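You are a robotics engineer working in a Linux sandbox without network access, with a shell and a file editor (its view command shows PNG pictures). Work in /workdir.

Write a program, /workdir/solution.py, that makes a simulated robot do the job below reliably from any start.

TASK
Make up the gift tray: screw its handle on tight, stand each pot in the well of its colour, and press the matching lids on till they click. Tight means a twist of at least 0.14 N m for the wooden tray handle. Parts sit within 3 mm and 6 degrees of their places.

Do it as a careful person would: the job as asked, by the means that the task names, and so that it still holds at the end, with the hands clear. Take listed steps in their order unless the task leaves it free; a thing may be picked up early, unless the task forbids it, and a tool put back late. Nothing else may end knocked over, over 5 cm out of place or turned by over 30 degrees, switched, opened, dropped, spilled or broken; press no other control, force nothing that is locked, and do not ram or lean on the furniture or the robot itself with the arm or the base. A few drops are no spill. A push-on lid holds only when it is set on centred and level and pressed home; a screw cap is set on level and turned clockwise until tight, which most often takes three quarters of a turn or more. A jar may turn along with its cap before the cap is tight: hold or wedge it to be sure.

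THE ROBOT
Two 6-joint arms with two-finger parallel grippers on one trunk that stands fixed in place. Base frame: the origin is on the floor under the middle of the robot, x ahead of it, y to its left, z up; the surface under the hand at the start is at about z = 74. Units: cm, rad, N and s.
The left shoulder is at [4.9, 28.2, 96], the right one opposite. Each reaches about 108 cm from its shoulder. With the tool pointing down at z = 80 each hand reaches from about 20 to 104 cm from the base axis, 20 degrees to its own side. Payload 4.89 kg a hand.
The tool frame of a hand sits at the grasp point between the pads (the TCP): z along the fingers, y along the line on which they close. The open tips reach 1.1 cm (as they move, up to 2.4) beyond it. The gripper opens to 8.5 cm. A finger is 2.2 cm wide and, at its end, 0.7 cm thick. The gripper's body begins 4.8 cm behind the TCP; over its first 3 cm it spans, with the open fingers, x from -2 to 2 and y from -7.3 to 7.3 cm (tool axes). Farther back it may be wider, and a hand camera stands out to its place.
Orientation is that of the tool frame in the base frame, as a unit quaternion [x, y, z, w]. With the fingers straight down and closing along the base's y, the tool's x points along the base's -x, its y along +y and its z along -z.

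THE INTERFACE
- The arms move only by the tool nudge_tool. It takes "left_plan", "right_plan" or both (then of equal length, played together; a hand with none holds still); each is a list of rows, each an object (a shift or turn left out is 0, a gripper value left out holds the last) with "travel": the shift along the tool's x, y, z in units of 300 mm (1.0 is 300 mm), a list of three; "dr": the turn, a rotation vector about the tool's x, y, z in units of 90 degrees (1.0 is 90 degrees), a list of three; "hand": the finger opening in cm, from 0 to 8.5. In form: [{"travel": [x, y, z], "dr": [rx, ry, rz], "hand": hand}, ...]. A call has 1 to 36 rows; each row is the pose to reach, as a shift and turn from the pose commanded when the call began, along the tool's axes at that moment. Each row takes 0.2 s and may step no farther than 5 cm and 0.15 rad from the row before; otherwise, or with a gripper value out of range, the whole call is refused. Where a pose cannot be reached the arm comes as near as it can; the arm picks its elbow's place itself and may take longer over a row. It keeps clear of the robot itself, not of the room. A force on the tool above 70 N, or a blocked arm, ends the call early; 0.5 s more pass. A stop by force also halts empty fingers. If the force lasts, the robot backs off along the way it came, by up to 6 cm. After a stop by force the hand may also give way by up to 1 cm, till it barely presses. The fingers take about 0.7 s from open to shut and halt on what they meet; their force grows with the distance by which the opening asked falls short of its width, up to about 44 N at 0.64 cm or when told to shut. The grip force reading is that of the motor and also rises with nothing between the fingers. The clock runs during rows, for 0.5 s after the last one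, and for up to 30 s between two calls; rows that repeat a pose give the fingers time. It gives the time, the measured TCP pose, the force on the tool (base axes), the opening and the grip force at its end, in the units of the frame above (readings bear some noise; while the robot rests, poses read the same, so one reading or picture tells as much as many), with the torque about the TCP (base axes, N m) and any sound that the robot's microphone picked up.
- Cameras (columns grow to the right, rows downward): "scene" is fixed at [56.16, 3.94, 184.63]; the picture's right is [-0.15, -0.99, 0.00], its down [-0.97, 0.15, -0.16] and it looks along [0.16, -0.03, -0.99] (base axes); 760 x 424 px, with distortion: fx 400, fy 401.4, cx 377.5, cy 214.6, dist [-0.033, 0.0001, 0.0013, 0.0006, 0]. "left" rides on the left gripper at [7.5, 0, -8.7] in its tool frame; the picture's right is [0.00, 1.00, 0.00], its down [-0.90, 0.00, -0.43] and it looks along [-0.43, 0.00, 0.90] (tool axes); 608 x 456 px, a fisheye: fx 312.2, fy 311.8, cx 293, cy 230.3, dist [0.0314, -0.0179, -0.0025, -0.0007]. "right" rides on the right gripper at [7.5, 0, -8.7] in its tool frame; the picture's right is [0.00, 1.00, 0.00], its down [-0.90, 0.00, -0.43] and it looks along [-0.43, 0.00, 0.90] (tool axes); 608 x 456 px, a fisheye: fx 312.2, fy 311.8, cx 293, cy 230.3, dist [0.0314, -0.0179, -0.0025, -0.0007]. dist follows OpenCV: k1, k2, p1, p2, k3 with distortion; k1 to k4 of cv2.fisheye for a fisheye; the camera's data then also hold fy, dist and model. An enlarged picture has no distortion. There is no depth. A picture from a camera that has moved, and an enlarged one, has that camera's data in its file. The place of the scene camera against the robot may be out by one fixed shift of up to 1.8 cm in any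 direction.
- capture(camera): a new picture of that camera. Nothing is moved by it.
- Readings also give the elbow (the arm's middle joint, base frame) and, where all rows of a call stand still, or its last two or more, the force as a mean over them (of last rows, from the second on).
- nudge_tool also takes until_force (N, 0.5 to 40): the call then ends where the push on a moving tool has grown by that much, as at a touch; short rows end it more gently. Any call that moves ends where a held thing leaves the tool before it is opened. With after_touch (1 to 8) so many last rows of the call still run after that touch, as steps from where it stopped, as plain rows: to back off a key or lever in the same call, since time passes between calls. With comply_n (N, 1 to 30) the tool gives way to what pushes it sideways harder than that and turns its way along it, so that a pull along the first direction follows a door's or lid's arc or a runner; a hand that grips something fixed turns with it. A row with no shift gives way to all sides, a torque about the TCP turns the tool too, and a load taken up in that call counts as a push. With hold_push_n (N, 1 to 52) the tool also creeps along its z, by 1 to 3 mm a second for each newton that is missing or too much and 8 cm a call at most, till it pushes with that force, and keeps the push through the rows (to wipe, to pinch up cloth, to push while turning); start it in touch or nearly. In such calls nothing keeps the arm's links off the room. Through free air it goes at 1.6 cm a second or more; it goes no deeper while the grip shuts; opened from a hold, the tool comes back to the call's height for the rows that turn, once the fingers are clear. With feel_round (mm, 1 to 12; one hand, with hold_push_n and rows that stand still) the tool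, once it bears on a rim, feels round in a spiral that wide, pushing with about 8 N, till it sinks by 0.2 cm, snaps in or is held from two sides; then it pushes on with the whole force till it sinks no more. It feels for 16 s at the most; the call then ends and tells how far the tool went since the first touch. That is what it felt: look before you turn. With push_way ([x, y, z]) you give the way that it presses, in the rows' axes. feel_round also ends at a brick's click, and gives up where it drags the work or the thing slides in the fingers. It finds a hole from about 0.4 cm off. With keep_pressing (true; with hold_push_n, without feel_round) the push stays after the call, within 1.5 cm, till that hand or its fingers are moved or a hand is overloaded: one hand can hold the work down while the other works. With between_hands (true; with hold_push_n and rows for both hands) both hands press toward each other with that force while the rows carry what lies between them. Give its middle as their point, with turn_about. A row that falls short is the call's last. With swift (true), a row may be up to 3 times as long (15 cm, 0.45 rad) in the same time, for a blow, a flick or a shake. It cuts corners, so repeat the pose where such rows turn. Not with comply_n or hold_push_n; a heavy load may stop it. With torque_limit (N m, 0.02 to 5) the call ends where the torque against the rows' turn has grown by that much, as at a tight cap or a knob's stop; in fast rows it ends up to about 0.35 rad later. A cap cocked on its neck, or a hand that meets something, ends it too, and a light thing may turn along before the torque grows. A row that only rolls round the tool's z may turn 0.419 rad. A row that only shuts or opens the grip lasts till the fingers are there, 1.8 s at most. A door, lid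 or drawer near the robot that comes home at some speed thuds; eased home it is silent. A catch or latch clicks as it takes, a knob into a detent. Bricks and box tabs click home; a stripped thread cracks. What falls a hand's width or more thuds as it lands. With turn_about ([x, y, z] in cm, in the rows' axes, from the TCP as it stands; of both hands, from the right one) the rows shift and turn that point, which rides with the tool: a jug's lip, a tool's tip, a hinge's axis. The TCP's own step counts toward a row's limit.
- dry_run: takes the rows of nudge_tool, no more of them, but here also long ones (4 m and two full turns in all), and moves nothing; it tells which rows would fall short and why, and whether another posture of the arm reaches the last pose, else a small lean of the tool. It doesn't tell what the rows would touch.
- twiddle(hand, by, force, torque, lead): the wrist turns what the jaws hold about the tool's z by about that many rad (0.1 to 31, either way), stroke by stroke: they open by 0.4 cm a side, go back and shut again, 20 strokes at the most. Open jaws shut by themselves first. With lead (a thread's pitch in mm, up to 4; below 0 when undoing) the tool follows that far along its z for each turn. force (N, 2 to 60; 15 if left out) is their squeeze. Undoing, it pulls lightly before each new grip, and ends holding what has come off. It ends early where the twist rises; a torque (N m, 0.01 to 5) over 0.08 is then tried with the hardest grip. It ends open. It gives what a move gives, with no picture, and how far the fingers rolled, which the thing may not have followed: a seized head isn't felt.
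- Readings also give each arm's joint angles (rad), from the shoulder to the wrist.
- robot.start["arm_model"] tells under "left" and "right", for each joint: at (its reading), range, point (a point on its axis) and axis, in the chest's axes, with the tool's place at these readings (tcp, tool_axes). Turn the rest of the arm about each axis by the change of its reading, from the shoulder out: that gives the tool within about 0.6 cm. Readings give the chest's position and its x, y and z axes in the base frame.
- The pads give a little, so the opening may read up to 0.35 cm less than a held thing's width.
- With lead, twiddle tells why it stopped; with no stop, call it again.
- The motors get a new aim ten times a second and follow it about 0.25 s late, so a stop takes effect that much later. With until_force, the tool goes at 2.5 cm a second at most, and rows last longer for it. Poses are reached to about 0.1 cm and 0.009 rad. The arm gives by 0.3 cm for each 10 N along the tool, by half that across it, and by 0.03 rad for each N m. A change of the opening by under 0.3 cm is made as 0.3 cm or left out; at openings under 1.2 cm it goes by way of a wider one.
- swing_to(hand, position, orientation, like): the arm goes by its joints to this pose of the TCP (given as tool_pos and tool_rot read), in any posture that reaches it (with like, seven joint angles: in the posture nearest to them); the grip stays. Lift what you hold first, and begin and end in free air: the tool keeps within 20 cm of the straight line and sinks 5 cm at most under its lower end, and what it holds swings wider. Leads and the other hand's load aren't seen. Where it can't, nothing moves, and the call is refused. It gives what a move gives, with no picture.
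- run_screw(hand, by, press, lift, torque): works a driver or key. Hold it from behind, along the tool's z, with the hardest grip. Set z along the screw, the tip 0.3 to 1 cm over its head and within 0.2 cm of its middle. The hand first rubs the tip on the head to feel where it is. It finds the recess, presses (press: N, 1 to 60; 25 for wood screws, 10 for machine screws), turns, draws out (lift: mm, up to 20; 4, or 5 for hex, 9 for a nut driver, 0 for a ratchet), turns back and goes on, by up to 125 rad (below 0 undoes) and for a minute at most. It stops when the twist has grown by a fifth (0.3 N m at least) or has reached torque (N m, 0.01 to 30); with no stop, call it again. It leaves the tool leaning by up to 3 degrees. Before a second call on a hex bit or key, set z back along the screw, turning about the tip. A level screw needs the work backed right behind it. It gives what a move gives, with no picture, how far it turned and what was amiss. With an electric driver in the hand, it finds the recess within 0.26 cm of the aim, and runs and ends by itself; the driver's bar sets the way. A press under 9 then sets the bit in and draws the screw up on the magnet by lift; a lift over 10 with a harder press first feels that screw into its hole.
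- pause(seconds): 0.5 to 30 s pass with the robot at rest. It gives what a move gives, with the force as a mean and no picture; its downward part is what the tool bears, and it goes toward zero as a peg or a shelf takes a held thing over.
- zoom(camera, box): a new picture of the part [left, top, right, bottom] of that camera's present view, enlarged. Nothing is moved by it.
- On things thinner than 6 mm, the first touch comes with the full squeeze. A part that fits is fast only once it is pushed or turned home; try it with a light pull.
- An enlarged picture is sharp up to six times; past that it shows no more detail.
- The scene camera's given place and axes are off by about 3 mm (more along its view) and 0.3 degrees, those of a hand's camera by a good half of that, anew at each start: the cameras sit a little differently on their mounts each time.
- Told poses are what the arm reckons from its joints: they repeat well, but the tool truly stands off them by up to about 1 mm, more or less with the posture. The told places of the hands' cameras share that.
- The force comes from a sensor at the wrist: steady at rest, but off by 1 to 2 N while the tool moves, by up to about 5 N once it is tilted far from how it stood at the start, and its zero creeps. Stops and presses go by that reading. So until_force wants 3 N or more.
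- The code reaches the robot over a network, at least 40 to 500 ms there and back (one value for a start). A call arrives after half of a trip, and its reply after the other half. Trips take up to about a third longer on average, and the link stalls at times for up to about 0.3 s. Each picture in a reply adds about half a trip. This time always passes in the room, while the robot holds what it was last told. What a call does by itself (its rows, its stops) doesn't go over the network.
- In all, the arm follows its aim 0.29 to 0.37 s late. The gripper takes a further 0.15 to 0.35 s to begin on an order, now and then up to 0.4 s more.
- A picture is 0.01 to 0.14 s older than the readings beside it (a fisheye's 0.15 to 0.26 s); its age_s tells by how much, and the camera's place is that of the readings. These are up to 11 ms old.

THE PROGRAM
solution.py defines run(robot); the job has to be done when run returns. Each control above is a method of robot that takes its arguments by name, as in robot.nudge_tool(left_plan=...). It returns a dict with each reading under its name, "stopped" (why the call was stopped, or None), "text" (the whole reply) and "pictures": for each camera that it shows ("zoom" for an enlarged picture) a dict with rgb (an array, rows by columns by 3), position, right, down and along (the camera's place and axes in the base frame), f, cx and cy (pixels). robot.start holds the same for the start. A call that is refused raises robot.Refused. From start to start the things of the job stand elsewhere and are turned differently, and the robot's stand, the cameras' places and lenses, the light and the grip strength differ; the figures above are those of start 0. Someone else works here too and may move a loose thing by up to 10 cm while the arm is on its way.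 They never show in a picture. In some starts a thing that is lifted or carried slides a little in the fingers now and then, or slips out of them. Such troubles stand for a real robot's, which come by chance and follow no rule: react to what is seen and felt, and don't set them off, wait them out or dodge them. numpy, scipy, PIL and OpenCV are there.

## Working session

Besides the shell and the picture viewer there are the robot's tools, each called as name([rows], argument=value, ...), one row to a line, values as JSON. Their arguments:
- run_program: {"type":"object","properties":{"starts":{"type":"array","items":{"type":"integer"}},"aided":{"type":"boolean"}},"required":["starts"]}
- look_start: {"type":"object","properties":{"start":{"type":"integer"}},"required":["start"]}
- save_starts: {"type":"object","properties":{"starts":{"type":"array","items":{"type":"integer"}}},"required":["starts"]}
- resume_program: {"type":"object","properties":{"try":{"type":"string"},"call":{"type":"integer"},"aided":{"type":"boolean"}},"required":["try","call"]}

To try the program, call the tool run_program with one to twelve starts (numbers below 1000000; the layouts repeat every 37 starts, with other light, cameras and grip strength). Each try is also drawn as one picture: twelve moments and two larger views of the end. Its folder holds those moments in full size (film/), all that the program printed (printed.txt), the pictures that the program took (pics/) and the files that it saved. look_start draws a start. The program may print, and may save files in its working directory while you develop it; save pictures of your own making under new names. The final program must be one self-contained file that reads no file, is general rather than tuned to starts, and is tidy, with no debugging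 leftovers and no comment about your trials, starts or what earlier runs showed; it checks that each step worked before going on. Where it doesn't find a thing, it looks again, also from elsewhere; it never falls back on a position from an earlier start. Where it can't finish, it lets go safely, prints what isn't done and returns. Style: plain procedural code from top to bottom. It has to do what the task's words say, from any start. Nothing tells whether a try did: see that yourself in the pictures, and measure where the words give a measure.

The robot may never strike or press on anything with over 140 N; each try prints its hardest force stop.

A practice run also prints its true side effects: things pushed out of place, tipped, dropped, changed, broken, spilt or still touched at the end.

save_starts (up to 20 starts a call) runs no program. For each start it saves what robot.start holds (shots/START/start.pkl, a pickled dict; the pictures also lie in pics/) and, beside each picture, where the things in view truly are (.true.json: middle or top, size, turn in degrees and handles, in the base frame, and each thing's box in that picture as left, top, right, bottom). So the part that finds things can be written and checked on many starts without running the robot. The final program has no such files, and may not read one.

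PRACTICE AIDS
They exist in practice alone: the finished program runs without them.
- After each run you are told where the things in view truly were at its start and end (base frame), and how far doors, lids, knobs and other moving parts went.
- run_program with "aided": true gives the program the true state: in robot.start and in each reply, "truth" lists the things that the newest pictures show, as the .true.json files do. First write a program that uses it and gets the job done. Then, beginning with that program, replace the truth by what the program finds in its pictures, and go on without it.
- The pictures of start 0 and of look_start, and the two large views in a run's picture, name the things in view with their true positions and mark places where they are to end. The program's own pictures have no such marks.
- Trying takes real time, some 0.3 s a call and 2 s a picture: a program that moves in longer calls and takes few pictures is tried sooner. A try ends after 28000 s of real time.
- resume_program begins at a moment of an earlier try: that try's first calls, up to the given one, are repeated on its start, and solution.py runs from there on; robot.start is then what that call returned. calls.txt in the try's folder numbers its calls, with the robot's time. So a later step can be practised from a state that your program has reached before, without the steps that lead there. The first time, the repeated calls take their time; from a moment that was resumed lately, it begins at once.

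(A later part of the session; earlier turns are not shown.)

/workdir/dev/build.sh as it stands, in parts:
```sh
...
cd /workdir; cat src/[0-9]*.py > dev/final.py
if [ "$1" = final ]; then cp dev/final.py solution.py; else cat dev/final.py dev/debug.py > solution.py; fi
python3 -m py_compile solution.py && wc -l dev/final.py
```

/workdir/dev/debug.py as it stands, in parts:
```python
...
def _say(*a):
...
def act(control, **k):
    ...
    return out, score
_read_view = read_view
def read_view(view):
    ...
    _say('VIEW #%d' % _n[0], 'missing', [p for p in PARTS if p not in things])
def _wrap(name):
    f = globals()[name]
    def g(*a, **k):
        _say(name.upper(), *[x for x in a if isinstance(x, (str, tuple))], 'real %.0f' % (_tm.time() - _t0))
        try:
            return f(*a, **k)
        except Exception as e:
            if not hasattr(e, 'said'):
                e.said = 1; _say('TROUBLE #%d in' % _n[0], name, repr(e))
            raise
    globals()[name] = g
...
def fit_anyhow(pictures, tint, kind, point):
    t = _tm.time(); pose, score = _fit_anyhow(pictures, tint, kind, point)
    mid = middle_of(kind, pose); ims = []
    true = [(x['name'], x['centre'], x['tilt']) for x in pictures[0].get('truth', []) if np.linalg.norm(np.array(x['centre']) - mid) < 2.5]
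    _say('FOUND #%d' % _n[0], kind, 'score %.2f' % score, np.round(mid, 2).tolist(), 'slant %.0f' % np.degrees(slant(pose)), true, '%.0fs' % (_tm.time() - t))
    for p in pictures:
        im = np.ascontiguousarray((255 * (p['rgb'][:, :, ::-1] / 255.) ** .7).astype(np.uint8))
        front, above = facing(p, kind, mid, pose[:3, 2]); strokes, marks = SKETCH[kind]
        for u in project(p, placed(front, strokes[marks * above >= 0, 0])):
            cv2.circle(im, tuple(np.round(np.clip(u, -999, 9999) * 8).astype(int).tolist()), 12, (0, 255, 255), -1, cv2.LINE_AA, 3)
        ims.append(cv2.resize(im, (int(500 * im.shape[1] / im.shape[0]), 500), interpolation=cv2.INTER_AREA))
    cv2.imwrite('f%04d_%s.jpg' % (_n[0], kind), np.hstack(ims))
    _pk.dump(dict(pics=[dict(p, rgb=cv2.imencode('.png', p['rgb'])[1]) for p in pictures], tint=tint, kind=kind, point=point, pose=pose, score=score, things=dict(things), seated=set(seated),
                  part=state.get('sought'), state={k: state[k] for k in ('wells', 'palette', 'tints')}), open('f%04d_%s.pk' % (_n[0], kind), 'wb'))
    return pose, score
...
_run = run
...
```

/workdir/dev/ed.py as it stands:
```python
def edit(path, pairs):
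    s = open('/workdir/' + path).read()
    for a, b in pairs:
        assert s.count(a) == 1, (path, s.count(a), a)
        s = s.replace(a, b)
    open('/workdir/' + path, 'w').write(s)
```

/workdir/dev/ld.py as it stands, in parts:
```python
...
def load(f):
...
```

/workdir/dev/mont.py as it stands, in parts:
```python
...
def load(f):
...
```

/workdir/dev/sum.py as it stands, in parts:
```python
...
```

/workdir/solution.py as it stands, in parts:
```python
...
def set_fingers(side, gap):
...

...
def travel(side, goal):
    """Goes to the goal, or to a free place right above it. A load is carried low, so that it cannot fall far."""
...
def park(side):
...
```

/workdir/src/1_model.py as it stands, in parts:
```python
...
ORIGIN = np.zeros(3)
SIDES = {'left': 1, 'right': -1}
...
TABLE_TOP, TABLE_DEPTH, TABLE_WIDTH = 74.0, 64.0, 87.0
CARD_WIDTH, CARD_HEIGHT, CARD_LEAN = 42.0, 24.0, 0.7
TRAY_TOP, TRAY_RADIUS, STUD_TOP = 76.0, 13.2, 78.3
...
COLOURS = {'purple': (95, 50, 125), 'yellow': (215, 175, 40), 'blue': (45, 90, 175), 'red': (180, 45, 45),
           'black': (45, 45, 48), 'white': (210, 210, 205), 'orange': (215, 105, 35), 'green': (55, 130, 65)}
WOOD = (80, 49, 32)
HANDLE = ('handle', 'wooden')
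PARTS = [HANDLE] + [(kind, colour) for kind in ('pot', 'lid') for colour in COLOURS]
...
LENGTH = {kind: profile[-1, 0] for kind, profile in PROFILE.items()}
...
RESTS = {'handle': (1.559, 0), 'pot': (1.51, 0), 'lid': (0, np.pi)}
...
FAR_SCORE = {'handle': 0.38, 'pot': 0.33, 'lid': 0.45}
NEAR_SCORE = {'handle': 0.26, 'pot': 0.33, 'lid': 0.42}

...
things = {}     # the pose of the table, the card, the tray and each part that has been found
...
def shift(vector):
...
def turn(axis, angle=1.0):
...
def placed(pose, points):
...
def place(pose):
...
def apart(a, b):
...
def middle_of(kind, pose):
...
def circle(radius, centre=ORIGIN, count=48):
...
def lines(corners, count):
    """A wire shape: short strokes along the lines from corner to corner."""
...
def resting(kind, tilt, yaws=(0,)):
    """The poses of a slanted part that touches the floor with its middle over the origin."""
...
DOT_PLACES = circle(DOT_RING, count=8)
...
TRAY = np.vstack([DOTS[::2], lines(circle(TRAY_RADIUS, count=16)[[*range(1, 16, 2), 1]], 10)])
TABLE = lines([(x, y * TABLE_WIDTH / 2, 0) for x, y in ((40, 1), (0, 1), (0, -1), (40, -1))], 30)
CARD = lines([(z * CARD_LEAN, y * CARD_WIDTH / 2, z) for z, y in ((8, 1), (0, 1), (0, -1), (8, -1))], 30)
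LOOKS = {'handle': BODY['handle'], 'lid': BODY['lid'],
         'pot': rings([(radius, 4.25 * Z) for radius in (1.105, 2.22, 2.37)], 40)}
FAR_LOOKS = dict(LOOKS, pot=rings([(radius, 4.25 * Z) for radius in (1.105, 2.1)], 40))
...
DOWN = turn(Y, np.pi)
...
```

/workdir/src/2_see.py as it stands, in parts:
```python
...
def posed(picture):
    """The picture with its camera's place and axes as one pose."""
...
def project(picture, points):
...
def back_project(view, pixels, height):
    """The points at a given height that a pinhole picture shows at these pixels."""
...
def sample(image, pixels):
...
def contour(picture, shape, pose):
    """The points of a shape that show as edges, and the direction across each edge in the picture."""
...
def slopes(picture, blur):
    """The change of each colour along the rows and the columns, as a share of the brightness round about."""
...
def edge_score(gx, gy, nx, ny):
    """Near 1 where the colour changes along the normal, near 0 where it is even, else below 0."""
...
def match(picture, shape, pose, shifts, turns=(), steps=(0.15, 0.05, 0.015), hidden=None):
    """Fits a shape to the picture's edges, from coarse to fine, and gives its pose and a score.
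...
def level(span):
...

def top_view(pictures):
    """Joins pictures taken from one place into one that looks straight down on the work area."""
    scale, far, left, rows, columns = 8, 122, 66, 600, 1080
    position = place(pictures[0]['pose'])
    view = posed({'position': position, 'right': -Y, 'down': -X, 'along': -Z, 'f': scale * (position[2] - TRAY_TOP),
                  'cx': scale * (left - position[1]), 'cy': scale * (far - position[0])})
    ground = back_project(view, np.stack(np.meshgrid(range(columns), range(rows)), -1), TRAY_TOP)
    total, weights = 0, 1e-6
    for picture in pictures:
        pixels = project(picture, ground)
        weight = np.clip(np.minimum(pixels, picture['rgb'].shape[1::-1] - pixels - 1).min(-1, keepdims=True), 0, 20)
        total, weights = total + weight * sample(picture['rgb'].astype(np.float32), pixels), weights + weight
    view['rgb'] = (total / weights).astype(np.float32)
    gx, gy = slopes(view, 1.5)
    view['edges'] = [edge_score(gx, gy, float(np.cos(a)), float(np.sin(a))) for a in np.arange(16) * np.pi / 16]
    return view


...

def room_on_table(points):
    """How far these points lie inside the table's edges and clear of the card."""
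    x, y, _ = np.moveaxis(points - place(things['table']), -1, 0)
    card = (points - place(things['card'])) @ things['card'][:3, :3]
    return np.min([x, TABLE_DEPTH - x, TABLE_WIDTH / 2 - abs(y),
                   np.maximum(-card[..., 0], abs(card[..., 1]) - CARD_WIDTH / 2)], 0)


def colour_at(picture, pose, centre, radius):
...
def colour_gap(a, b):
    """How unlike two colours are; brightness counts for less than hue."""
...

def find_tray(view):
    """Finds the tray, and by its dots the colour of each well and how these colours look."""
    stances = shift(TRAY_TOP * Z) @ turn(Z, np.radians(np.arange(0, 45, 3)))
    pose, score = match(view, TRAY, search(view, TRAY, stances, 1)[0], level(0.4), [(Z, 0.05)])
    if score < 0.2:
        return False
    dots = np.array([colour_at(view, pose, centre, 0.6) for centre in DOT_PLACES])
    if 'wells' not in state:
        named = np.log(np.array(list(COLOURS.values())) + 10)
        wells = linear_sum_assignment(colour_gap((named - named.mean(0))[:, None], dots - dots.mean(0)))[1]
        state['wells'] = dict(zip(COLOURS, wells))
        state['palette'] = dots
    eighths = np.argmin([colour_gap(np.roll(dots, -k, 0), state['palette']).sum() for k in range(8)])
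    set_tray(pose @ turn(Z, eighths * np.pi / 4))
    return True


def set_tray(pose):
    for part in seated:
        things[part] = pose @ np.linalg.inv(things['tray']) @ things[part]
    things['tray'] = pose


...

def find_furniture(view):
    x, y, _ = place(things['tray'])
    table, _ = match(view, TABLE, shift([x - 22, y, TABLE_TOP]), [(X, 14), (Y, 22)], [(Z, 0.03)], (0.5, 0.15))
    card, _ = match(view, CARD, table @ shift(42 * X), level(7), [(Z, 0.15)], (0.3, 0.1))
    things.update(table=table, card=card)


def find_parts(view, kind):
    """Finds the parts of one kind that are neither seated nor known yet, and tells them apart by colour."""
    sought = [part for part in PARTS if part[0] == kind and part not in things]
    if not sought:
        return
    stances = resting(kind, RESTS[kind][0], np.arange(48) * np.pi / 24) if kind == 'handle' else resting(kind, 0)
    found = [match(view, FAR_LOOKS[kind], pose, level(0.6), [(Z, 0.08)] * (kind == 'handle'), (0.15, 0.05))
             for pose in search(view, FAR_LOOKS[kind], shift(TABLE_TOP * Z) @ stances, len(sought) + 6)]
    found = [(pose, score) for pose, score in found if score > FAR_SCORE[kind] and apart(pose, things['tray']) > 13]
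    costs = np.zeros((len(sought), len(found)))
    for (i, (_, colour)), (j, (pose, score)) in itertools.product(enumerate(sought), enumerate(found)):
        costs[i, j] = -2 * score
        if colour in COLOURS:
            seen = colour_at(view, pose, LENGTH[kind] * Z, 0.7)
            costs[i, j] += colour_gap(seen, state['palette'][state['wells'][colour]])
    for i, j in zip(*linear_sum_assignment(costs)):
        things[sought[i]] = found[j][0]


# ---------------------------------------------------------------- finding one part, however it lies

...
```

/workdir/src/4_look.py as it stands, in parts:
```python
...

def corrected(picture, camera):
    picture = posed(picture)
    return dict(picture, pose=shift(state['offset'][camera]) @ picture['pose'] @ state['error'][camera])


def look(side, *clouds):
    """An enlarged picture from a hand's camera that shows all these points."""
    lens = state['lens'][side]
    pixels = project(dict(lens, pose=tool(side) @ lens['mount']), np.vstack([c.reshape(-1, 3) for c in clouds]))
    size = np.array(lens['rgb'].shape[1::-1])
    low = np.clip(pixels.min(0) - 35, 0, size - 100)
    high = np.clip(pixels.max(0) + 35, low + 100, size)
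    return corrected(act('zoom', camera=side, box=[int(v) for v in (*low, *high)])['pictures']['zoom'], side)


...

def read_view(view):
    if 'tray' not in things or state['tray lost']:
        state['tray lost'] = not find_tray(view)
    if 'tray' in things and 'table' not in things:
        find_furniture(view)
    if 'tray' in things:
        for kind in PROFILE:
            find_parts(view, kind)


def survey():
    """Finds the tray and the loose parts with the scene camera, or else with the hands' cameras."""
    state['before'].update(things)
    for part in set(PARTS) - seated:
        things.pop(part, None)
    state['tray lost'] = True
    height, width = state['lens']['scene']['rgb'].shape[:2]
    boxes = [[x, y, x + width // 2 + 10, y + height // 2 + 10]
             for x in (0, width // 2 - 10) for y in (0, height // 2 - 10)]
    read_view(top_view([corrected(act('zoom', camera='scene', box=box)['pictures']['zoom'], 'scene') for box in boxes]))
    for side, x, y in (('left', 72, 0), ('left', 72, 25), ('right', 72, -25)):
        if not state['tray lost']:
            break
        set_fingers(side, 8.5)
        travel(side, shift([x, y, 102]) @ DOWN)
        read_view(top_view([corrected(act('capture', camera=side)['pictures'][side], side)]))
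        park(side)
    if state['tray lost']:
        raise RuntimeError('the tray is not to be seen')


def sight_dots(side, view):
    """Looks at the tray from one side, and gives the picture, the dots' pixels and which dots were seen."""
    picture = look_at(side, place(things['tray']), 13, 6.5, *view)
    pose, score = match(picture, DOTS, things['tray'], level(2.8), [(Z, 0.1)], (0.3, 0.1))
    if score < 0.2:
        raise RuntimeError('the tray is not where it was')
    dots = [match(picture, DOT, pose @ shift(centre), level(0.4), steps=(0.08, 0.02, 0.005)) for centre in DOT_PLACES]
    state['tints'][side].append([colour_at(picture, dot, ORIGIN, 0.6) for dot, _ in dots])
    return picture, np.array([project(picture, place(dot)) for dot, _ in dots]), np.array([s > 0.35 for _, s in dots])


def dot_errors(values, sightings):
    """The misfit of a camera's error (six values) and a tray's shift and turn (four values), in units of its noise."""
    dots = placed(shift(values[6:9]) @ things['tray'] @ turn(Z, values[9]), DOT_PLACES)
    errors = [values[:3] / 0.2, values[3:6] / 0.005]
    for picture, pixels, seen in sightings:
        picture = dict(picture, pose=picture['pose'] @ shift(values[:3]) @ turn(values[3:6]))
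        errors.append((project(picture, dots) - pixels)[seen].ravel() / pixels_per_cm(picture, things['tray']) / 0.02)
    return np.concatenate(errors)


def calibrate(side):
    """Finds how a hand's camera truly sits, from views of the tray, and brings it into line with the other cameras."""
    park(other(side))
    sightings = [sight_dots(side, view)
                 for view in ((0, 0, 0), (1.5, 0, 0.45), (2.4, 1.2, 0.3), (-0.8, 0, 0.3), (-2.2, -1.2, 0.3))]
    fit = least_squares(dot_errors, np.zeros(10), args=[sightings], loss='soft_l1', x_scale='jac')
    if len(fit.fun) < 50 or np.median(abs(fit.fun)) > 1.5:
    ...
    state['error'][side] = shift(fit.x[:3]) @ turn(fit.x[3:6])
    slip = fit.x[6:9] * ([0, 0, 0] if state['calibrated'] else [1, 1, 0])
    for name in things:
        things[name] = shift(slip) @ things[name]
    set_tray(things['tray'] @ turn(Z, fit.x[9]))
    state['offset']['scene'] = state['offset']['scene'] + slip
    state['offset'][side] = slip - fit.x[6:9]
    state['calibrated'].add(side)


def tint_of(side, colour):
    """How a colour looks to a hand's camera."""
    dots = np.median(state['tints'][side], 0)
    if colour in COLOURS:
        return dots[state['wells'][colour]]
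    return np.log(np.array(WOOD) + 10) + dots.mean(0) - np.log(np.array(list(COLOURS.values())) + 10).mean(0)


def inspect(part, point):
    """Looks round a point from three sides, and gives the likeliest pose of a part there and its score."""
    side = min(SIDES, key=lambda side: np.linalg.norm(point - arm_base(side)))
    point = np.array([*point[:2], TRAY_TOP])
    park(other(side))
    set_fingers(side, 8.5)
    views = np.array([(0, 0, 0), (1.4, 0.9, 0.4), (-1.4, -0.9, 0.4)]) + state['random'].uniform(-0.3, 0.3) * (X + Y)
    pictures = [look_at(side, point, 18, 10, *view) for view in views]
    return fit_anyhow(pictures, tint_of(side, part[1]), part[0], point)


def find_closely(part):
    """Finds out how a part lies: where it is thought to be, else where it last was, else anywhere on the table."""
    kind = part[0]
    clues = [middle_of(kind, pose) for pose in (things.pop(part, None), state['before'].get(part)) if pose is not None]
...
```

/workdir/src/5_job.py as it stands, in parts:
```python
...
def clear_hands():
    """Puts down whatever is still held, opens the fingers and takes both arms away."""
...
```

```bash
cd /workdir; python3 dev/sum.py 026_start41 026_start19 026_start40; grep -E "FOUND|TROUBLE|VIEW" runs/026_start41/log.txt | cut -c1-130; grep -E "match|VIEW|TROUBLE" runs/026_start44/log.txt | cut -c1-140 | head -24;  python3 dev/mont.py tmp/a.png 3 560 runs/026_start44/view0006.jpg $(ls runs/026_start44/m*.jpg | head -5)
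```

```text
026_start41  | Hwoo:r-55 {#50 the wooden handle is not where it was} | Hwoo:r-55. tw12.008 tw12.008 tw3.159 tw0.017 | Ppur:l-15. | Pyel:l-15. | Pblu:r-0. | Pred:l-0. | Pbla:r-0. | Pwhi:l-0. | Pora:l30. | Pgre:l30. | Lpur:r-15.,! | Lyel:r-0.,,! | Lblu:r-8.,! | Lred:r-0.,! | Lbla:r-0.,! | Lwhi:l-0 {#394 the white lid is not where it was} <#401 missing [('lid', 'white')]> | Lwhi:r22.,! | Lora:l-8.,! | Lgre:l30.,,! END real 1452 1653.9
026_start19  | Hwoo:r-55. tw12.008 tw12.008 tw1.047 tw0.0 | Ppur:r-0. | Pyel:r30. | Pblu:r-0. | Pred:l-0. | Pbla:r-0. | Pwhi:r-8. | Pora:l22 {#205 the orange pot slipped out of the fingers} | Pora:l22. | Pgre:r-8. | Lpur:r-8.,,! | Lyel:r-0.,,! | Lblu:r-0.,! | Lred:r-0.,! | Lbla:r8 {#366 the black lid slipped out of the fingers} | Lbla:r-0.,,! | Lwhi:r-0.,! | Lora:r-8.,! | Lgre:r30.,,! END real 1080 1079.6
026_start40  | Hwoo:r-55. tw12.008 tw12.008 tw2.635 tw0.0 | Ppur:l-0. | Pyel:l-0. | Pblu:r-0. | Pred:l-22. | Pbla:r-0. | Pwhi:r-22. | Pora:r-0. | Pgre:l-0. | Lpur:r-0.,! | Lyel:r-0.! | Lblu:r30.,! | Lred:r-0.,! | Lbla:r-0.,,! | Lwhi:r-0.,! | Lora:r-0.,,! | Lgre:r15.,! END real 1108 1198.6
VIEW #6 missing []
FOUND #46 handle score 0.50 [76.24, -35.57, 75.57] slant 89 [] 7s
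TROUBLE #50 in pick_up RuntimeError('the wooden handle is not where it was')
VIEW #58 missing []
FOUND #68 handle score 0.54 [76.94, -29.94, 75.57] slant 89 [] 6s
TROUBLE #394 in pick_up RuntimeError('the white lid is not where it was')
VIEW #401 missing [('lid', 'white')]
FOUND #410 lid score 0.17 [84.12, 44.45, 77.47] slant 117 [] 5s
FOUND #419 lid score 0.22 [58.91, 36.33, 76.69] slant 83 [] 4s
FOUND #429 lid score 0.19 [85.01, 41.93, 76.73] slant 107 [] 5s
FOUND #437 lid score 0.40 [84.39, 9.73, 78.28] slant 169 [] 5s
FOUND #445 lid score 0.41 [84.89, 10.04, 75.46] slant 8 [] 5s
FOUND #454 lid score 0.31 [74.59, 11.87, 76.66] slant 135 [] 4s
FOUND #462 lid score 0.39 [84.63, 10.26, 78.36] slant 171 [] 5s
FOUND #471 lid score 0.41 [84.86, 9.9, 75.48] slant 6 [] 4s
FOUND #479 lid score 0.37 [84.34, 9.9, 78.49] slant 167 [] 5s
FOUND #487 lid score 0.42 [84.94, 10.09, 75.42] slant 8 [] 4s
FOUND #496 lid score 0.27 [73.72, 10.0, 76.64] slant 69 [] 4s
FOUND #505 lid score 0.40 [84.83, 10.18, 75.38] slant 15 [] 4s
FOUND #515 lid score 0.40 [84.81, 9.84, 75.47] slant 12 [] 4s
FOUND #527 lid score 0.28 [75.44, -8.45, 76.7] slant 84 [] 4s
FOUND #535 lid score 0.27 [72.64, -6.89, 76.67] slant 67 [] 4s
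FOUND #545 lid score 0.38 [93.07, 1.59, 78.33] slant 170 [] 4s
FOUND #556 lid score 0.35 [84.9, 10.42, 75.45] slant 22 [] 4s
FOUND #567 lid score 0.18 [77.67, -10.72, 76.74] slant 77 [] 4s
FOUND #575 lid score 0.22 [58.27, -27.78, 77.41] slant 89 [] 4s
FOUND #584 lid score 0.32 [98.64, -23.09, 77.19] slant 116 [] 4s
FOUND #593 lid score 0.16 [78.91, -42.12, 76.32] slant 46 [] 4s
FOUND #601 lid score 0.22 [58.73, -38.68, 76.68] slant 86 [] 4s
FOUND #610 lid score 0.56 [97.7, -36.88, 74.61] slant 0 [] 4s
FOUND #620 lid score 0.59 [97.71, -36.82, 74.61] slant 0 [] 4s
VIEW #6 missing [('pot', 'green')]
  match #9 sight_dots score 0.20 [74.3, -7.62, 76.0] z[0.0, 0.0, 1.0] moved [1.2, -0.5, 0.0] 0.1s
TROUBLE #9 in calibrate RuntimeError('the tray is not where it was')
VIEW #15 missing []
  match #19 sight_dots score 0.20 [74.33, -7.64, 76.0] z[0.0, 0.0, 1.0] moved [1.2, -0.5, 0.0] 0.1s
  match #22 sight_dots score 0.21 [76.23, -9.84, 76.0] z[0.0, 0.0, 1.0] moved [3.1, -2.7, 0.0] 0.1s
  match #25 sight_dots score 0.22 [69.93, -9.44, 76.0] z[0.0, 0.0, 1.0] moved [-3.2, -2.3, 0.0] 0.1s
  match #29 sight_dots score 0.20 [76.13, -9.54, 76.0] z[0.0, 0.0, 1.0] moved [3.0, -2.4, 0.0] 0.1s
TROUBLE #29 in calibrate RuntimeError('the tray is not where it was')
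VIEW #35 missing []
  match #38 sight_dots score 0.20 [74.3, -7.74, 76.0] z[0.0, 0.0, 1.0] moved [1.2, -0.6, 0.0] 0.1s
  match #40 sight_dots score 0.24 [69.8, -9.54, 76.0] z[0.0, 0.0, 1.0] moved [-3.3, -2.4, 0.0] 0.1s
  match #43 sight_dots score 0.22 [69.9, -9.44, 76.0] z[0.0, 0.0, 1.0] moved [-3.2, -2.3, 0.0] 0.1s
  match #46 sight_dots score 0.20 [76.1, -9.54, 76.0] z[0.0, 0.0, 1.0] moved [3.0, -2.4, 0.0] 0.1s
  match #48 sight_dots score 0.22 [69.9, -9.24, 76.0] z[0.0, 0.0, 1.0] moved [-3.2, -2.1, 0.0] 0.1s
TROUBLE #48 in calibrate RuntimeError('the views of the tray do not agree')
VIEW #54 missing []
  match #57 sight_dots score 0.20 [74.33, -7.72, 76.0] z[0.0, 0.0, 1.0] moved [1.2, -0.6, 0.0] 0.1s
  match #59 sight_dots score 0.21 [76.23, -9.82, 76.0] z[0.0, 0.0, 1.0] moved [3.1, -2.7, 0.0] 0.1s
  match #61 sight_dots score 0.22 [69.93, -9.52, 76.0] z[0.0, 0.0, 1.0] moved [-3.2, -2.4, 0.0] 0.1s
  match #64 sight_dots score 0.20 [76.03, -9.52, 76.0] z[0.0, 0.0, 1.0] moved [2.9, -2.4, 0.0] 0.1s
TROUBLE #64 in calibrate RuntimeError('the tray is not where it was')
VIEW #70 missing []
  match #73 sight_dots score 0.21 [74.3, -7.74, 76.0] z[0.0, 0.0, 1.0] moved [1.2, -0.6, 0.0] 0.1s
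```

View /workdir/tmp/a.png

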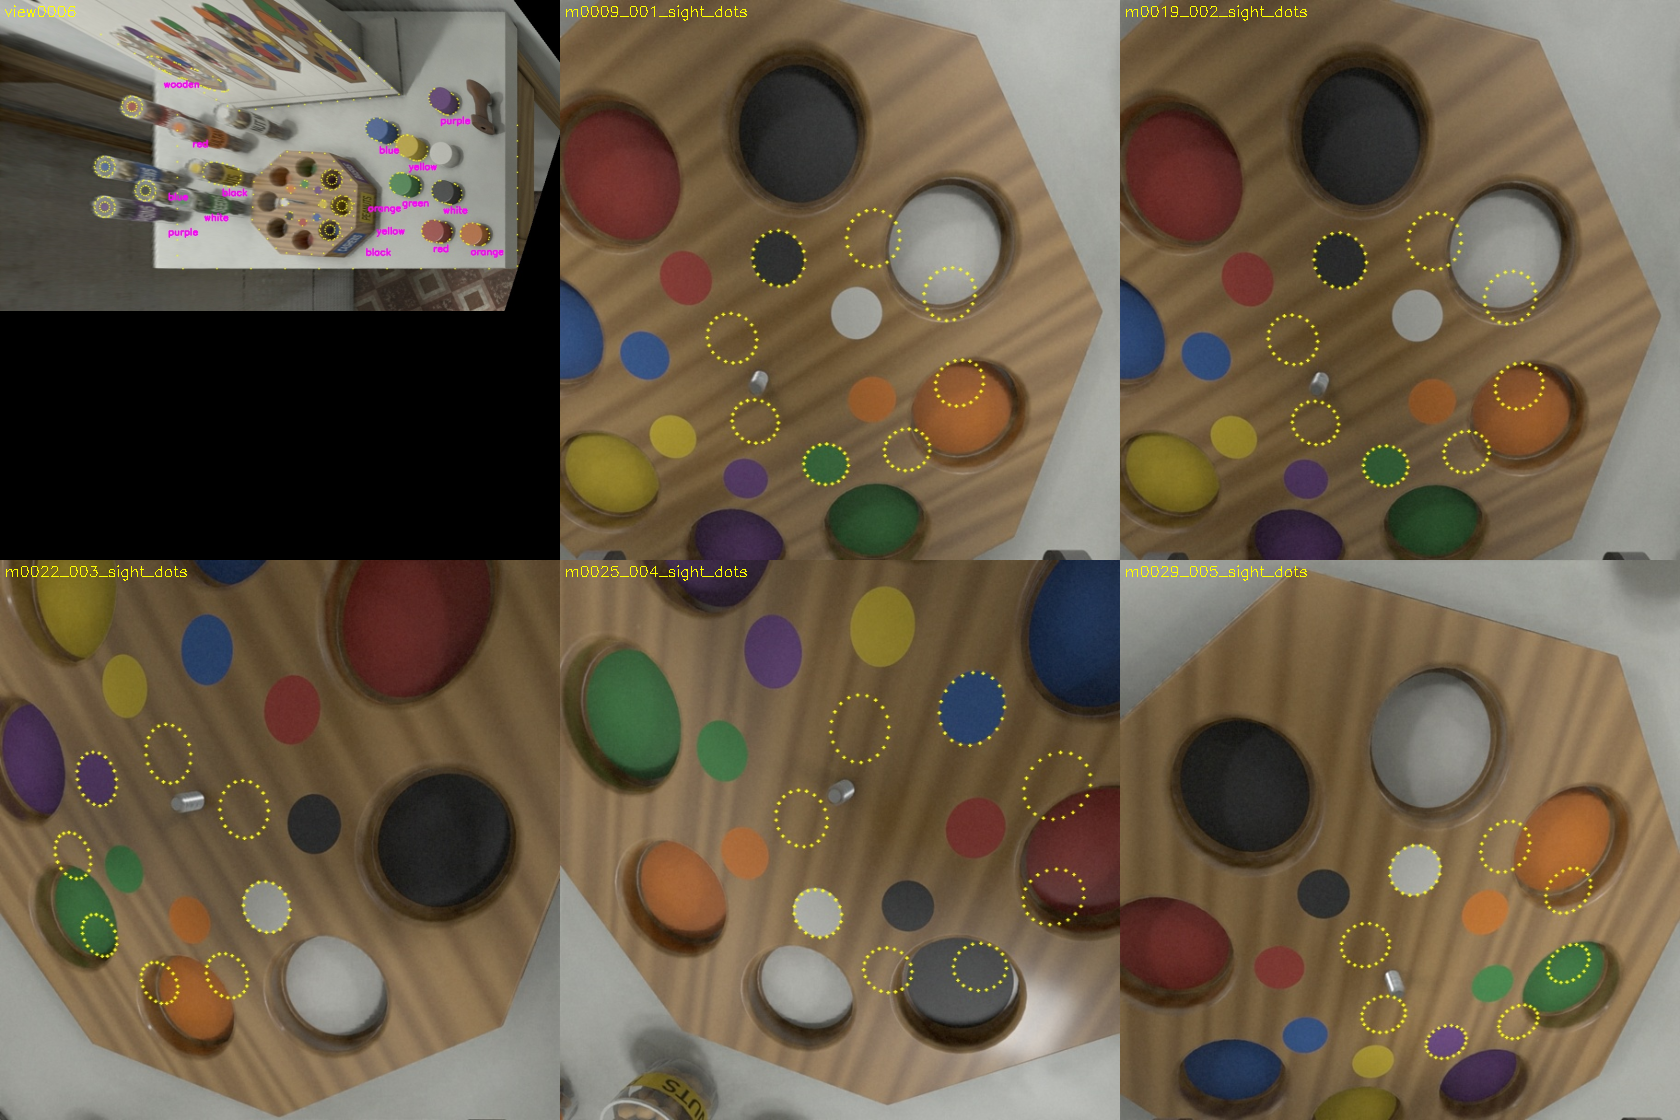

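View /workdir/runs/026_start41/view0058.jpg

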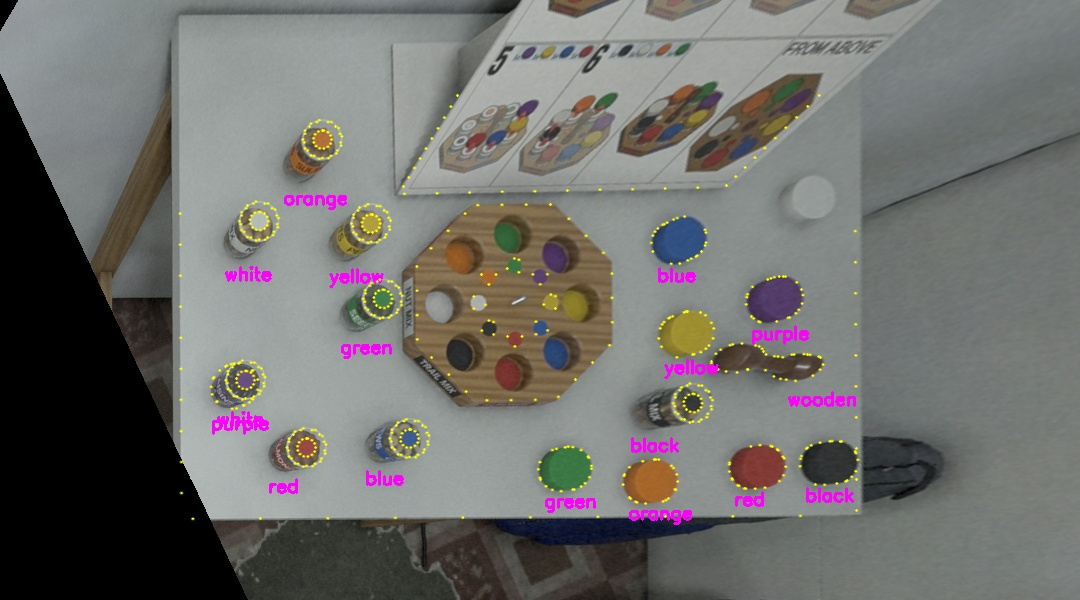

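```bash
cd /workdir; python3 - <<'EOF'
import pickle,glob,numpy as np
rows=[]
for k in range(20):
    s=pickle.load(open('shots/%d/start.pkl'%k,'rb'))
    for c in ('left','right'):
        p=s['pictures'][c]; rows.append((*p['rgb'].shape[:2],p['f'],p['cx'],p['cy']))
rows=np.array(rows); print(rows.min(0),rows.max(0))
for R in ['026_start44','026_start41','026_start43','025_start13']:
    d=pickle.load(open(sorted(glob.glob('runs/%s/view*.pk'%R))[0],'rb')); print(R,np.round(d['view']['position']))
import cv2
for f in sorted(glob.glob('runs/026_start43/m00[0-2]*.pk'))[:2]:
    d=pickle.load(open(f,'rb')); print(cv2.imdecode(d['picture']['rgb'],1).shape,d['picture']['f'])
EOF
grep -h "sight_dots" runs/025*/log.txt runs/026_start[13]*/log.txt runs/026_start4[0-35]/log.txt | awk '/match/{print $5}' | sort | sed -n '1,3p;$p' | xargs; for w in see_tray check_seat; do grep -h " $w score" runs/02[56]*/log.txt | awk '{print $5}' | sort | head -6 | xargs echo $w; done;  grep -h " see_load score" runs/02[56]*/log.txt | awk 'NR%3==0{print $5}' | sort | head -6 | xargs echo see_load; grep -n "scene\|'offset'\|palette\|tints\|'before'\|tray lost" src/*.py | cut -c1-150
```

```text
[456.  608.  312.2 293.  230.3] [456.  608.  312.2 293.  230.3]
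026_start44 [  55. -100.  109.]
026_start41 [ 53.  71. 141.]
026_start43 [ 54. -71. 161.]
025_start13 [ 56.  -7. 184.]
(608, 608, 3) 681.8
(608, 608, 3) 633.8
0.42 0.42 0.42 0.71
see_tray 0.30 0.35 0.37 0.38 0.38 0.38
check_seat 0.43 0.49 0.49 0.50 0.51 0.51
see_load 0.35 0.36 0.36 0.37 0.38 0.39
src/1_model.py:59:# The least score at which a part counts as found, by the scene camera and from near by.
src/2_see.py:198:        state['palette'] = dots
src/2_see.py:199:    eighths = np.argmin([colour_gap(np.roll(dots, -k, 0), state['palette']).sum() for k in range(8)])
src/2_see.py:237:            costs[i, j] += colour_gap(seen, state['palette'][state['wells'][colour]])
src/3_move.py:122:    return shift(position + state['offset'][side]) @ turn(Rotation.from_quat(quaternion).as_rotvec())
src/4_look.py:6:    return dict(picture, pose=shift(state['offset'][camera]) @ picture['pose'] @ state['error'][camera])
src/4_look.py:33:    if 'tray' not in things or state['tray lost']:
src/4_look.py:34:        state['tray lost'] = not find_tray(view)
src/4_look.py:43:    """Finds the tray and the loose parts with the scene camera, or else with the hands' cameras."""
src/4_look.py:44:    state['before'].update(things)
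src/4_look.py:47:    state['tray lost'] = True
src/4_look.py:48:    height, width = state['lens']['scene']['rgb'].shape[:2]
src/4_look.py:51:    read_view(top_view([corrected(act('zoom', camera='scene', box=box)['pictures']['zoom'], 'scene') for box in boxes]))
src/4_look.py:53:        if not state['tray lost']:
src/4_look.py:59:    if state['tray lost']:
src/4_look.py:70:    state['tints'][side].append([colour_at(picture, dot, ORIGIN, 0.6) for dot, _ in dots])
src/4_look.py:97:    state['offset']['scene'] = state['offset']['scene'] + slip
src/4_look.py:98:    state['offset'][side] = slip - fit.x[6:9]
src/4_look.py:104:    dots = np.median(state['tints'][side], 0)
src/4_look.py:124:    clues = [middle_of(kind, pose) for pose in (things.pop(part, None), state['before'].get(part)) if pose is not None]
src/5_job.py:321:    cameras = ('scene', *SIDES)
src/5_job.py:323:                 random=np.random.default_rng(0), tints={side: [] for side in SIDES},
```

```bash
cd /workdir; python3 - <<'EOF'
import sys,re; sys.path.insert(0,'dev')
from ed import edit
s=open('src/2_see.py').read()
a=s.index('def top_view'); b=s.index('def room_on_table')
s=s[:a]+'''def merit(picture, points):
    """How well a picture shows these points: best right under its camera, not at all beyond its borders."""
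    pixels = project(picture, points)
    inside = np.minimum(pixels, picture['rgb'].shape[1::-1] - pixels - 1).min(-1)
    aside = np.linalg.norm((points - place(picture['pose']))[..., :2], axis=-1)
    return np.clip(inside / 60, 0, 1) ** 2 * np.exp(-(aside / 12) ** 2)


def top_view(pictures, height):
    """Joins pictures into a plan of the level at this height, as if seen from far above."""
    view = posed({'position': [80, 0, height + 1000], 'right': -Y, 'down': -X, 'along': -Z,
                  'f': 8000, 'cx': 520, 'cy': 240})
    ground = back_project(view, np.stack(np.meshgrid(range(1040), range(480)), -1), height)
    total, weights = 0, 1e-30
    for picture in pictures:
        weight = merit(picture, ground)[..., None]
        total, weights = total + weight * sample(picture['rgb'], project(picture, ground)), weights + weight
    return dict(view, rgb=(total / weights).astype(np.float32))


def search(view, shape, stances):
    """The places in a plan where a shape that stands in any of these ways fits, the best first."""
    gx, gy = slopes(view, 1.5)
    edges = [edge_score(gx, gy, float(np.cos(a)), float(np.sin(a))) for a in np.arange(16) * np.pi / 16]
    maps, middles = [], []
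    for stance in stances:
        points, normals = contour(view, shape, shift(80 * X) @ stance)
        points = placed(stance, points)
        offsets = np.round(project(view, points) - project(view, points.mean(0))).astype(int)
        bins = np.round(np.arctan2(normals[:, 1], normals[:, 0]) / np.pi * 16).astype(int) % 16
        maps.append(sum(np.roll(edges[k], -offset[::-1], (0, 1)) for k, offset in zip(bins, offsets)) / len(points))
        middles.append(points.mean(0))
    best = np.max(maps, 0)
    peaks = np.argwhere(best == maximum_filter(best, 25))
    for row, column in peaks[np.argsort(-best[tuple(peaks.T)])]:
        k = np.argmax([scores[row, column] for scores in maps])
        yield shift(back_project(view, np.array([column, row]), middles[k][2]) - middles[k]) @ stances[k]


'''+s[b:]
a=s.index('def find_tray'); b=s.index('def set_tray')
s=s[:a]+'''def tint_of(side, colour):
    """How a colour looks to a hand's camera."""
    dots = state['tints'][side]
    if colour in COLOURS:
        return dots[state['wells'][colour]]
    return np.log(np.array(WOOD) + 10) + dots.mean(0) - PLAIN_TINTS.mean(0)


def find_tray(pictures):
    """Finds the tray and, once the colours of its dots are known, which way round it lies."""
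    view = top_view(pictures, TRAY_TOP)
    stances = shift(TRAY_TOP * Z) @ turn(Z, np.radians(np.arange(0, 45, 3)))
    pose, score = match(view, TRAY, next(search(view, TRAY, stances)), level(0.4), [(Z, 0.05)])
    if score < 0.2:
        raise RuntimeError('the tray is not to be seen')
    dots = np.array([colour_at(view, pose, centre, 0.6) for centre in DOT_PLACES])
    misfits = [sum(colour_gap(np.roll(dots, -k, 0), tints).sum() for tints in state['tints'].values())
               for k in range(8)]
    set_tray(pose @ turn(Z, np.argmin(misfits) * np.pi / 4))


'''+s[b:]
a=s.index('def find_furniture'); b=s.index('# ---------------------------------------------------------------- finding one part')
s=s[:a]+'''def find_furniture(pictures):
    view = top_view(pictures, TABLE_TOP)
    x, y, _ = place(things['tray'])
    table, _ = match(view, TABLE, shift([x - 22, y, TABLE_TOP]), [(X, 14), (Y, 22)], [(Z, 0.03)], (0.5, 0.15))
    card, _ = match(view, CARD, table @ shift(42 * X), level(7), [(Z, 0.15)], (0.3, 0.1))
    things.update(table=table, card=card)


def is_vacant(point):
    """Whether a point lies over the table, beside the tray and away from the parts that are known."""
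    known = [middle_of(part[0], things[part]) for part in PARTS if part in things]
    return (room_on_table(point) > 0 and apart(shift(point), things['tray']) > TRAY_RADIUS
            and apart(shift(point), shift([ORIGIN, *known])).min() > 3.5)


def find_parts(pictures, kind):
    """Finds the loose parts of one kind and tells them apart by colour. Gives those of which it is sure."""
    sought = [part for part in PARTS if part[0] == kind and part not in things]
    if not sought:
        return set()
    shape, lying = FAR_LOOKS[kind], kind == 'handle'
    stances = shift(TABLE_TOP * Z) @ (resting(kind, RESTS[kind][0], SPINS_FAR) if lying else resting(kind, 0))
    view = top_view(pictures, placed(stances[0], shape)[..., 2].mean())
    spots = (pose for pose in search(view, shape, stances) if is_vacant(middle_of(kind, pose)))
    found = []
    for pose in itertools.islice(spots, len(sought) + 4):
        picture = max(pictures, key=lambda picture: merit(picture, middle_of(kind, pose)))
        pose, score = match(picture, shape, pose, level(0.6), [(Z, 0.08)] * lying, (0.15, 0.05))
        seen = colour_at(picture, pose, LENGTH[kind] * Z, 0.7)
        found.append((pose, [score - 0.5 * (not lying) * colour_gap(seen, tint_of(picture['side'], colour))
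                             for _, colour in sought]))
    scores = np.transpose([scores for _, scores in found])
    pairs = list(zip(*linear_sum_assignment(-scores)))
    things.update({sought[i]: found[j][0] for i, j in pairs})
    return {sought[i] for i, j in pairs if scores[i, j] > FAR_SCORE[kind]}


'''+s[b:]
s=s.replace("SPINS_FAR","np.arange(48) * np.pi / 24").replace("""    stances = shift(TABLE_TOP * Z) @ (resting(kind, RESTS[kind][0], np.arange(48) * np.pi / 24) if lying else resting(kind, 0))
""","""    stances = resting(kind, RESTS[kind][0], np.arange(48) * np.pi / 24) if lying else resting(kind, 0)
    stances = shift(TABLE_TOP * Z) @ stances
""")
open('src/2_see.py','w').write(s)

s=open('src/4_look.py').read()
a=s.index('def read_view'); b=s.index('def sight_dots')
s=s[:a]+'''def overlook():
    """Pictures of the whole table from above, taken at three places with each hand."""
    pictures = []
    for side, outward in SIDES.items():
        set_fingers(side, 8.5)
        for y in (48, 30, 12):
            position = [80, outward * y, 103] + state['random'].uniform(-1.5, 1.5, 3)
            travel(side, shift(position) @ turn(Z, outward * np.pi / 2) @ DOWN)
            pictures += [zoom(side, (left, 0, left + 285, 285)) for left in (40, 260)]
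        park(side)
    return pictures


'''+s[b:]
a=s.index('def tint_of'); b=s.index('def inspect')
s=s[:a]+'''def survey():
    """Finds the tray, the furniture and the loose parts anew, and gives the parts of which it is sure."""
    pictures = overlook()
    state['before'].update(things)
    for part in set(PARTS) - seated:
        things.pop(part, None)
    find_tray(pictures)
    find_furniture(pictures)
    for side in SIDES:
        if side not in state['tints']:
            calibrate(side)
    pictures = [corrected(picture) for picture in pictures]
    return {part for kind in ('pot', 'lid', 'handle') for part in find_parts(pictures, kind)}


'''+s[b:]
open('src/4_look.py','w').write(s)
edit('src/4_look.py', [
('''def corrected(picture, camera):
    picture = posed(picture)
    return dict(picture, pose=shift(state['offset'][camera]) @ picture['pose'] @ state['error'][camera])
''','''def corrected(picture):
    """The picture with the pose that its camera truly had."""
    side = picture['side']
    return dict(picture, pose=shift(state['offset'][side]) @ posed(picture)['pose'] @ state['error'][side])


def zoom(side, box):
    return corrected(dict(act('zoom', camera=side, box=[int(v) for v in box])['pictures']['zoom'], side=side))
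'''),
("    return corrected(act('zoom', camera=side, box=[int(v) for v in (*low, *high)])['pictures']['zoom'], side)", "    return zoom(side, (*low, *high))"),
('''gives the picture, the dots' pixels and which dots were seen."""''','''gives the picture, the dots' pixels, which were seen and their tints."""'''),
("    if score < 0.2:\n        raise RuntimeError('the tray is not where it was')\n    dots", "    if score < 0.3:\n        raise RuntimeError('the tray is not where it was')\n    dots"),
("""    state['tints'][side].append([colour_at(picture, dot, ORIGIN, 0.6) for dot, _ in dots])
    return picture, np.array([project(picture, place(dot)) for dot, _ in dots]), np.array([s > 0.35 for _, s in dots])
""","""    return (picture, [project(picture, place(dot)) for dot, _ in dots], [score > 0.35 for _, score in dots],
            [colour_at(picture, dot, ORIGIN, 0.6) for dot, _ in dots])
"""),
("    for picture, pixels, seen in sightings:", "    for picture, pixels, seen, _ in sightings:"),
('''    """Finds how a hand's camera truly sits, from views of the tray, and brings it into line with the other cameras."""''',
 '''    """Finds from views of the tray how a hand's camera truly sits and shows colours, and which well is which."""'''),
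("""    slip = fit.x[6:9] * ([0, 0, 0] if state['calibrated'] else [1, 1, 0])
    for name in things:
        things[name] = shift(slip) @ things[name]
    set_tray(things['tray'] @ turn(Z, fit.x[9]))
    state['offset']['scene'] = state['offset']['scene'] + slip
    state['offset'][side] = slip - fit.x[6:9]
    state['calibrated'].add(side)
""","""    state['offset'][side] = -fit.x[8] * Z
    set_tray(shift([*fit.x[6:8], 0]) @ things['tray'] @ turn(Z, fit.x[9]))
    state['tints'][side] = tints = np.median([tints for *_, tints in sightings], 0)
    wells = linear_sum_assignment(colour_gap((PLAIN_TINTS - PLAIN_TINTS.mean(0))[:, None], tints - tints.mean(0)))[1]
    state['wells'] = dict(zip(COLOURS, wells))
"""),
])
edit('src/1_model.py', [("WOOD = (80, 49, 32)", "PLAIN_TINTS = np.log(np.array(list(COLOURS.values())) + 10)\nWOOD = (80, 49, 32)"),
("# The least score at which a part counts as found, by the scene camera and from near by.\nFAR_SCORE = {'handle': 0.38, 'pot': 0.33, 'lid': 0.45}", "# The least score at which a part counts as found, from high above and from near by.\nFAR_SCORE = {'handle': 0.38, 'pot': 0.25, 'lid': 0.3}"),
("'pot': 0.33, 'lid': 0.42}", "'pot': 0.33, 'lid': 0.46}"),
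("CARD = lines([(z * CARD_LEAN, y * CARD_WIDTH / 2, z) for z, y in ((8, 1), (0, 1), (0, -1), (8, -1))], 30)", "CARD = lines([(0, CARD_WIDTH / 2, 0), (0, -CARD_WIDTH / 2, 0)], 60)")])
edit('src/5_job.py', [("""    survey()
    for side in SIDES:
        if side not in state['calibrated']:
            calibrate(side)
    for part in PARTS:
        if part not in seated and (part in doubtful or part not in things):
""","""    sure = survey() - doubtful
    for part in PARTS:
        if part not in seated | sure:
"""),
("""    cameras = ('scene', *SIDES)
    state.update(robot=robot, reading=robot.start, part=HANDLE, asked={}, before={}, calibrated=set(),
                 random=np.random.default_rng(0), tints={side: [] for side in SIDES},
                 offset={camera: ORIGIN for camera in cameras}, error={camera: np.eye(4) for camera in cameras},
                 lens={camera: posed(robot.start['pictures'][camera]) for camera in cameras})
""","""    state.update(robot=robot, reading=robot.start, part=HANDLE, asked={}, before={}, tints={},
                 random=np.random.default_rng(0), offset={side: ORIGIN for side in SIDES},
                 error={side: np.eye(4) for side in SIDES},
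                 lens={side: posed(robot.start['pictures'][side]) for side in SIDES})
""")])
s=open('dev/debug.py').read()
a=s.index('_read_view = read_view'); b=s.index('def _wrap')
s=s[:a]+'''_overlook, _survey = overlook, survey
def overlook():
    state['_pics'] = _overlook(); return state['_pics']
def _draw_view(pictures, name, sure=()):
    view = top_view([corrected(p) for p in pictures], 75.2)
    im = (255 * (np.clip(view['rgb'][:, :, ::-1], 0, 255) / 255.) ** .7).astype(np.uint8).copy()
    for n, p in things.items():
        sh = {'tray': TRAY, 'table': TABLE, 'card': CARD}.get(n) if isinstance(n, str) else LOOKS[n[0]]
        pts = contour(view, sh, p)[0][::3]
        if len(pts):
            for u in project(view, placed(p, pts)): cv2.circle(im, tuple(np.round(u * 8).astype(int).tolist()), 6, (0, 255, 255), -1, cv2.LINE_AA, 3)
        if not isinstance(n, str) and n not in seated: cv2.putText(im, n[1] + '?' * (n not in sure), tuple((project(view, place(p)) + [-15, 38]).astype(int).tolist()), 0, .6, (255, 0, 255), 2)
    cv2.imwrite(name, im)
def survey():
    sure = set(); before = dict(things); n = _n[0]
    try:
        sure = _survey(); return sure
    finally:
        pics = state.pop('_pics', None)
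        if pics:
            _draw_view(pics, 'view%04d.jpg' % n, sure)
            _pk.dump(dict(pics=[dict(p, rgb=cv2.imencode('.png', p['rgb'])[1]) for p in pics], before=before, things=dict(things), seated=set(seated),
                          state={k: v for k, v in state.items() if k in ('wells', 'tints', 'offset', 'error')}), open('view%04d.pk' % n, 'wb'))
            _say('VIEW #%d' % n, 'missing', [p for p in PARTS if p not in sure | seated])
'''+s[b:]
s=s.replace("for k in ('wells', 'palette', 'tints')","for k in ('wells', 'tints')")
open('dev/debug.py','w').write(s)
EOF
cat > dev/exp9.py <<'EOF'

def run(robot):
    global take_stock
    class Stop(BaseException): pass
    def take_stock(doubtful):
        clear_hands(); survey(); raise Stop
    try: _run(robot)
    except Stop: pass
EOF
dev/build.sh; cat dev/exp9.py >> solution.py
```

```text
1335 dev/final.py
```

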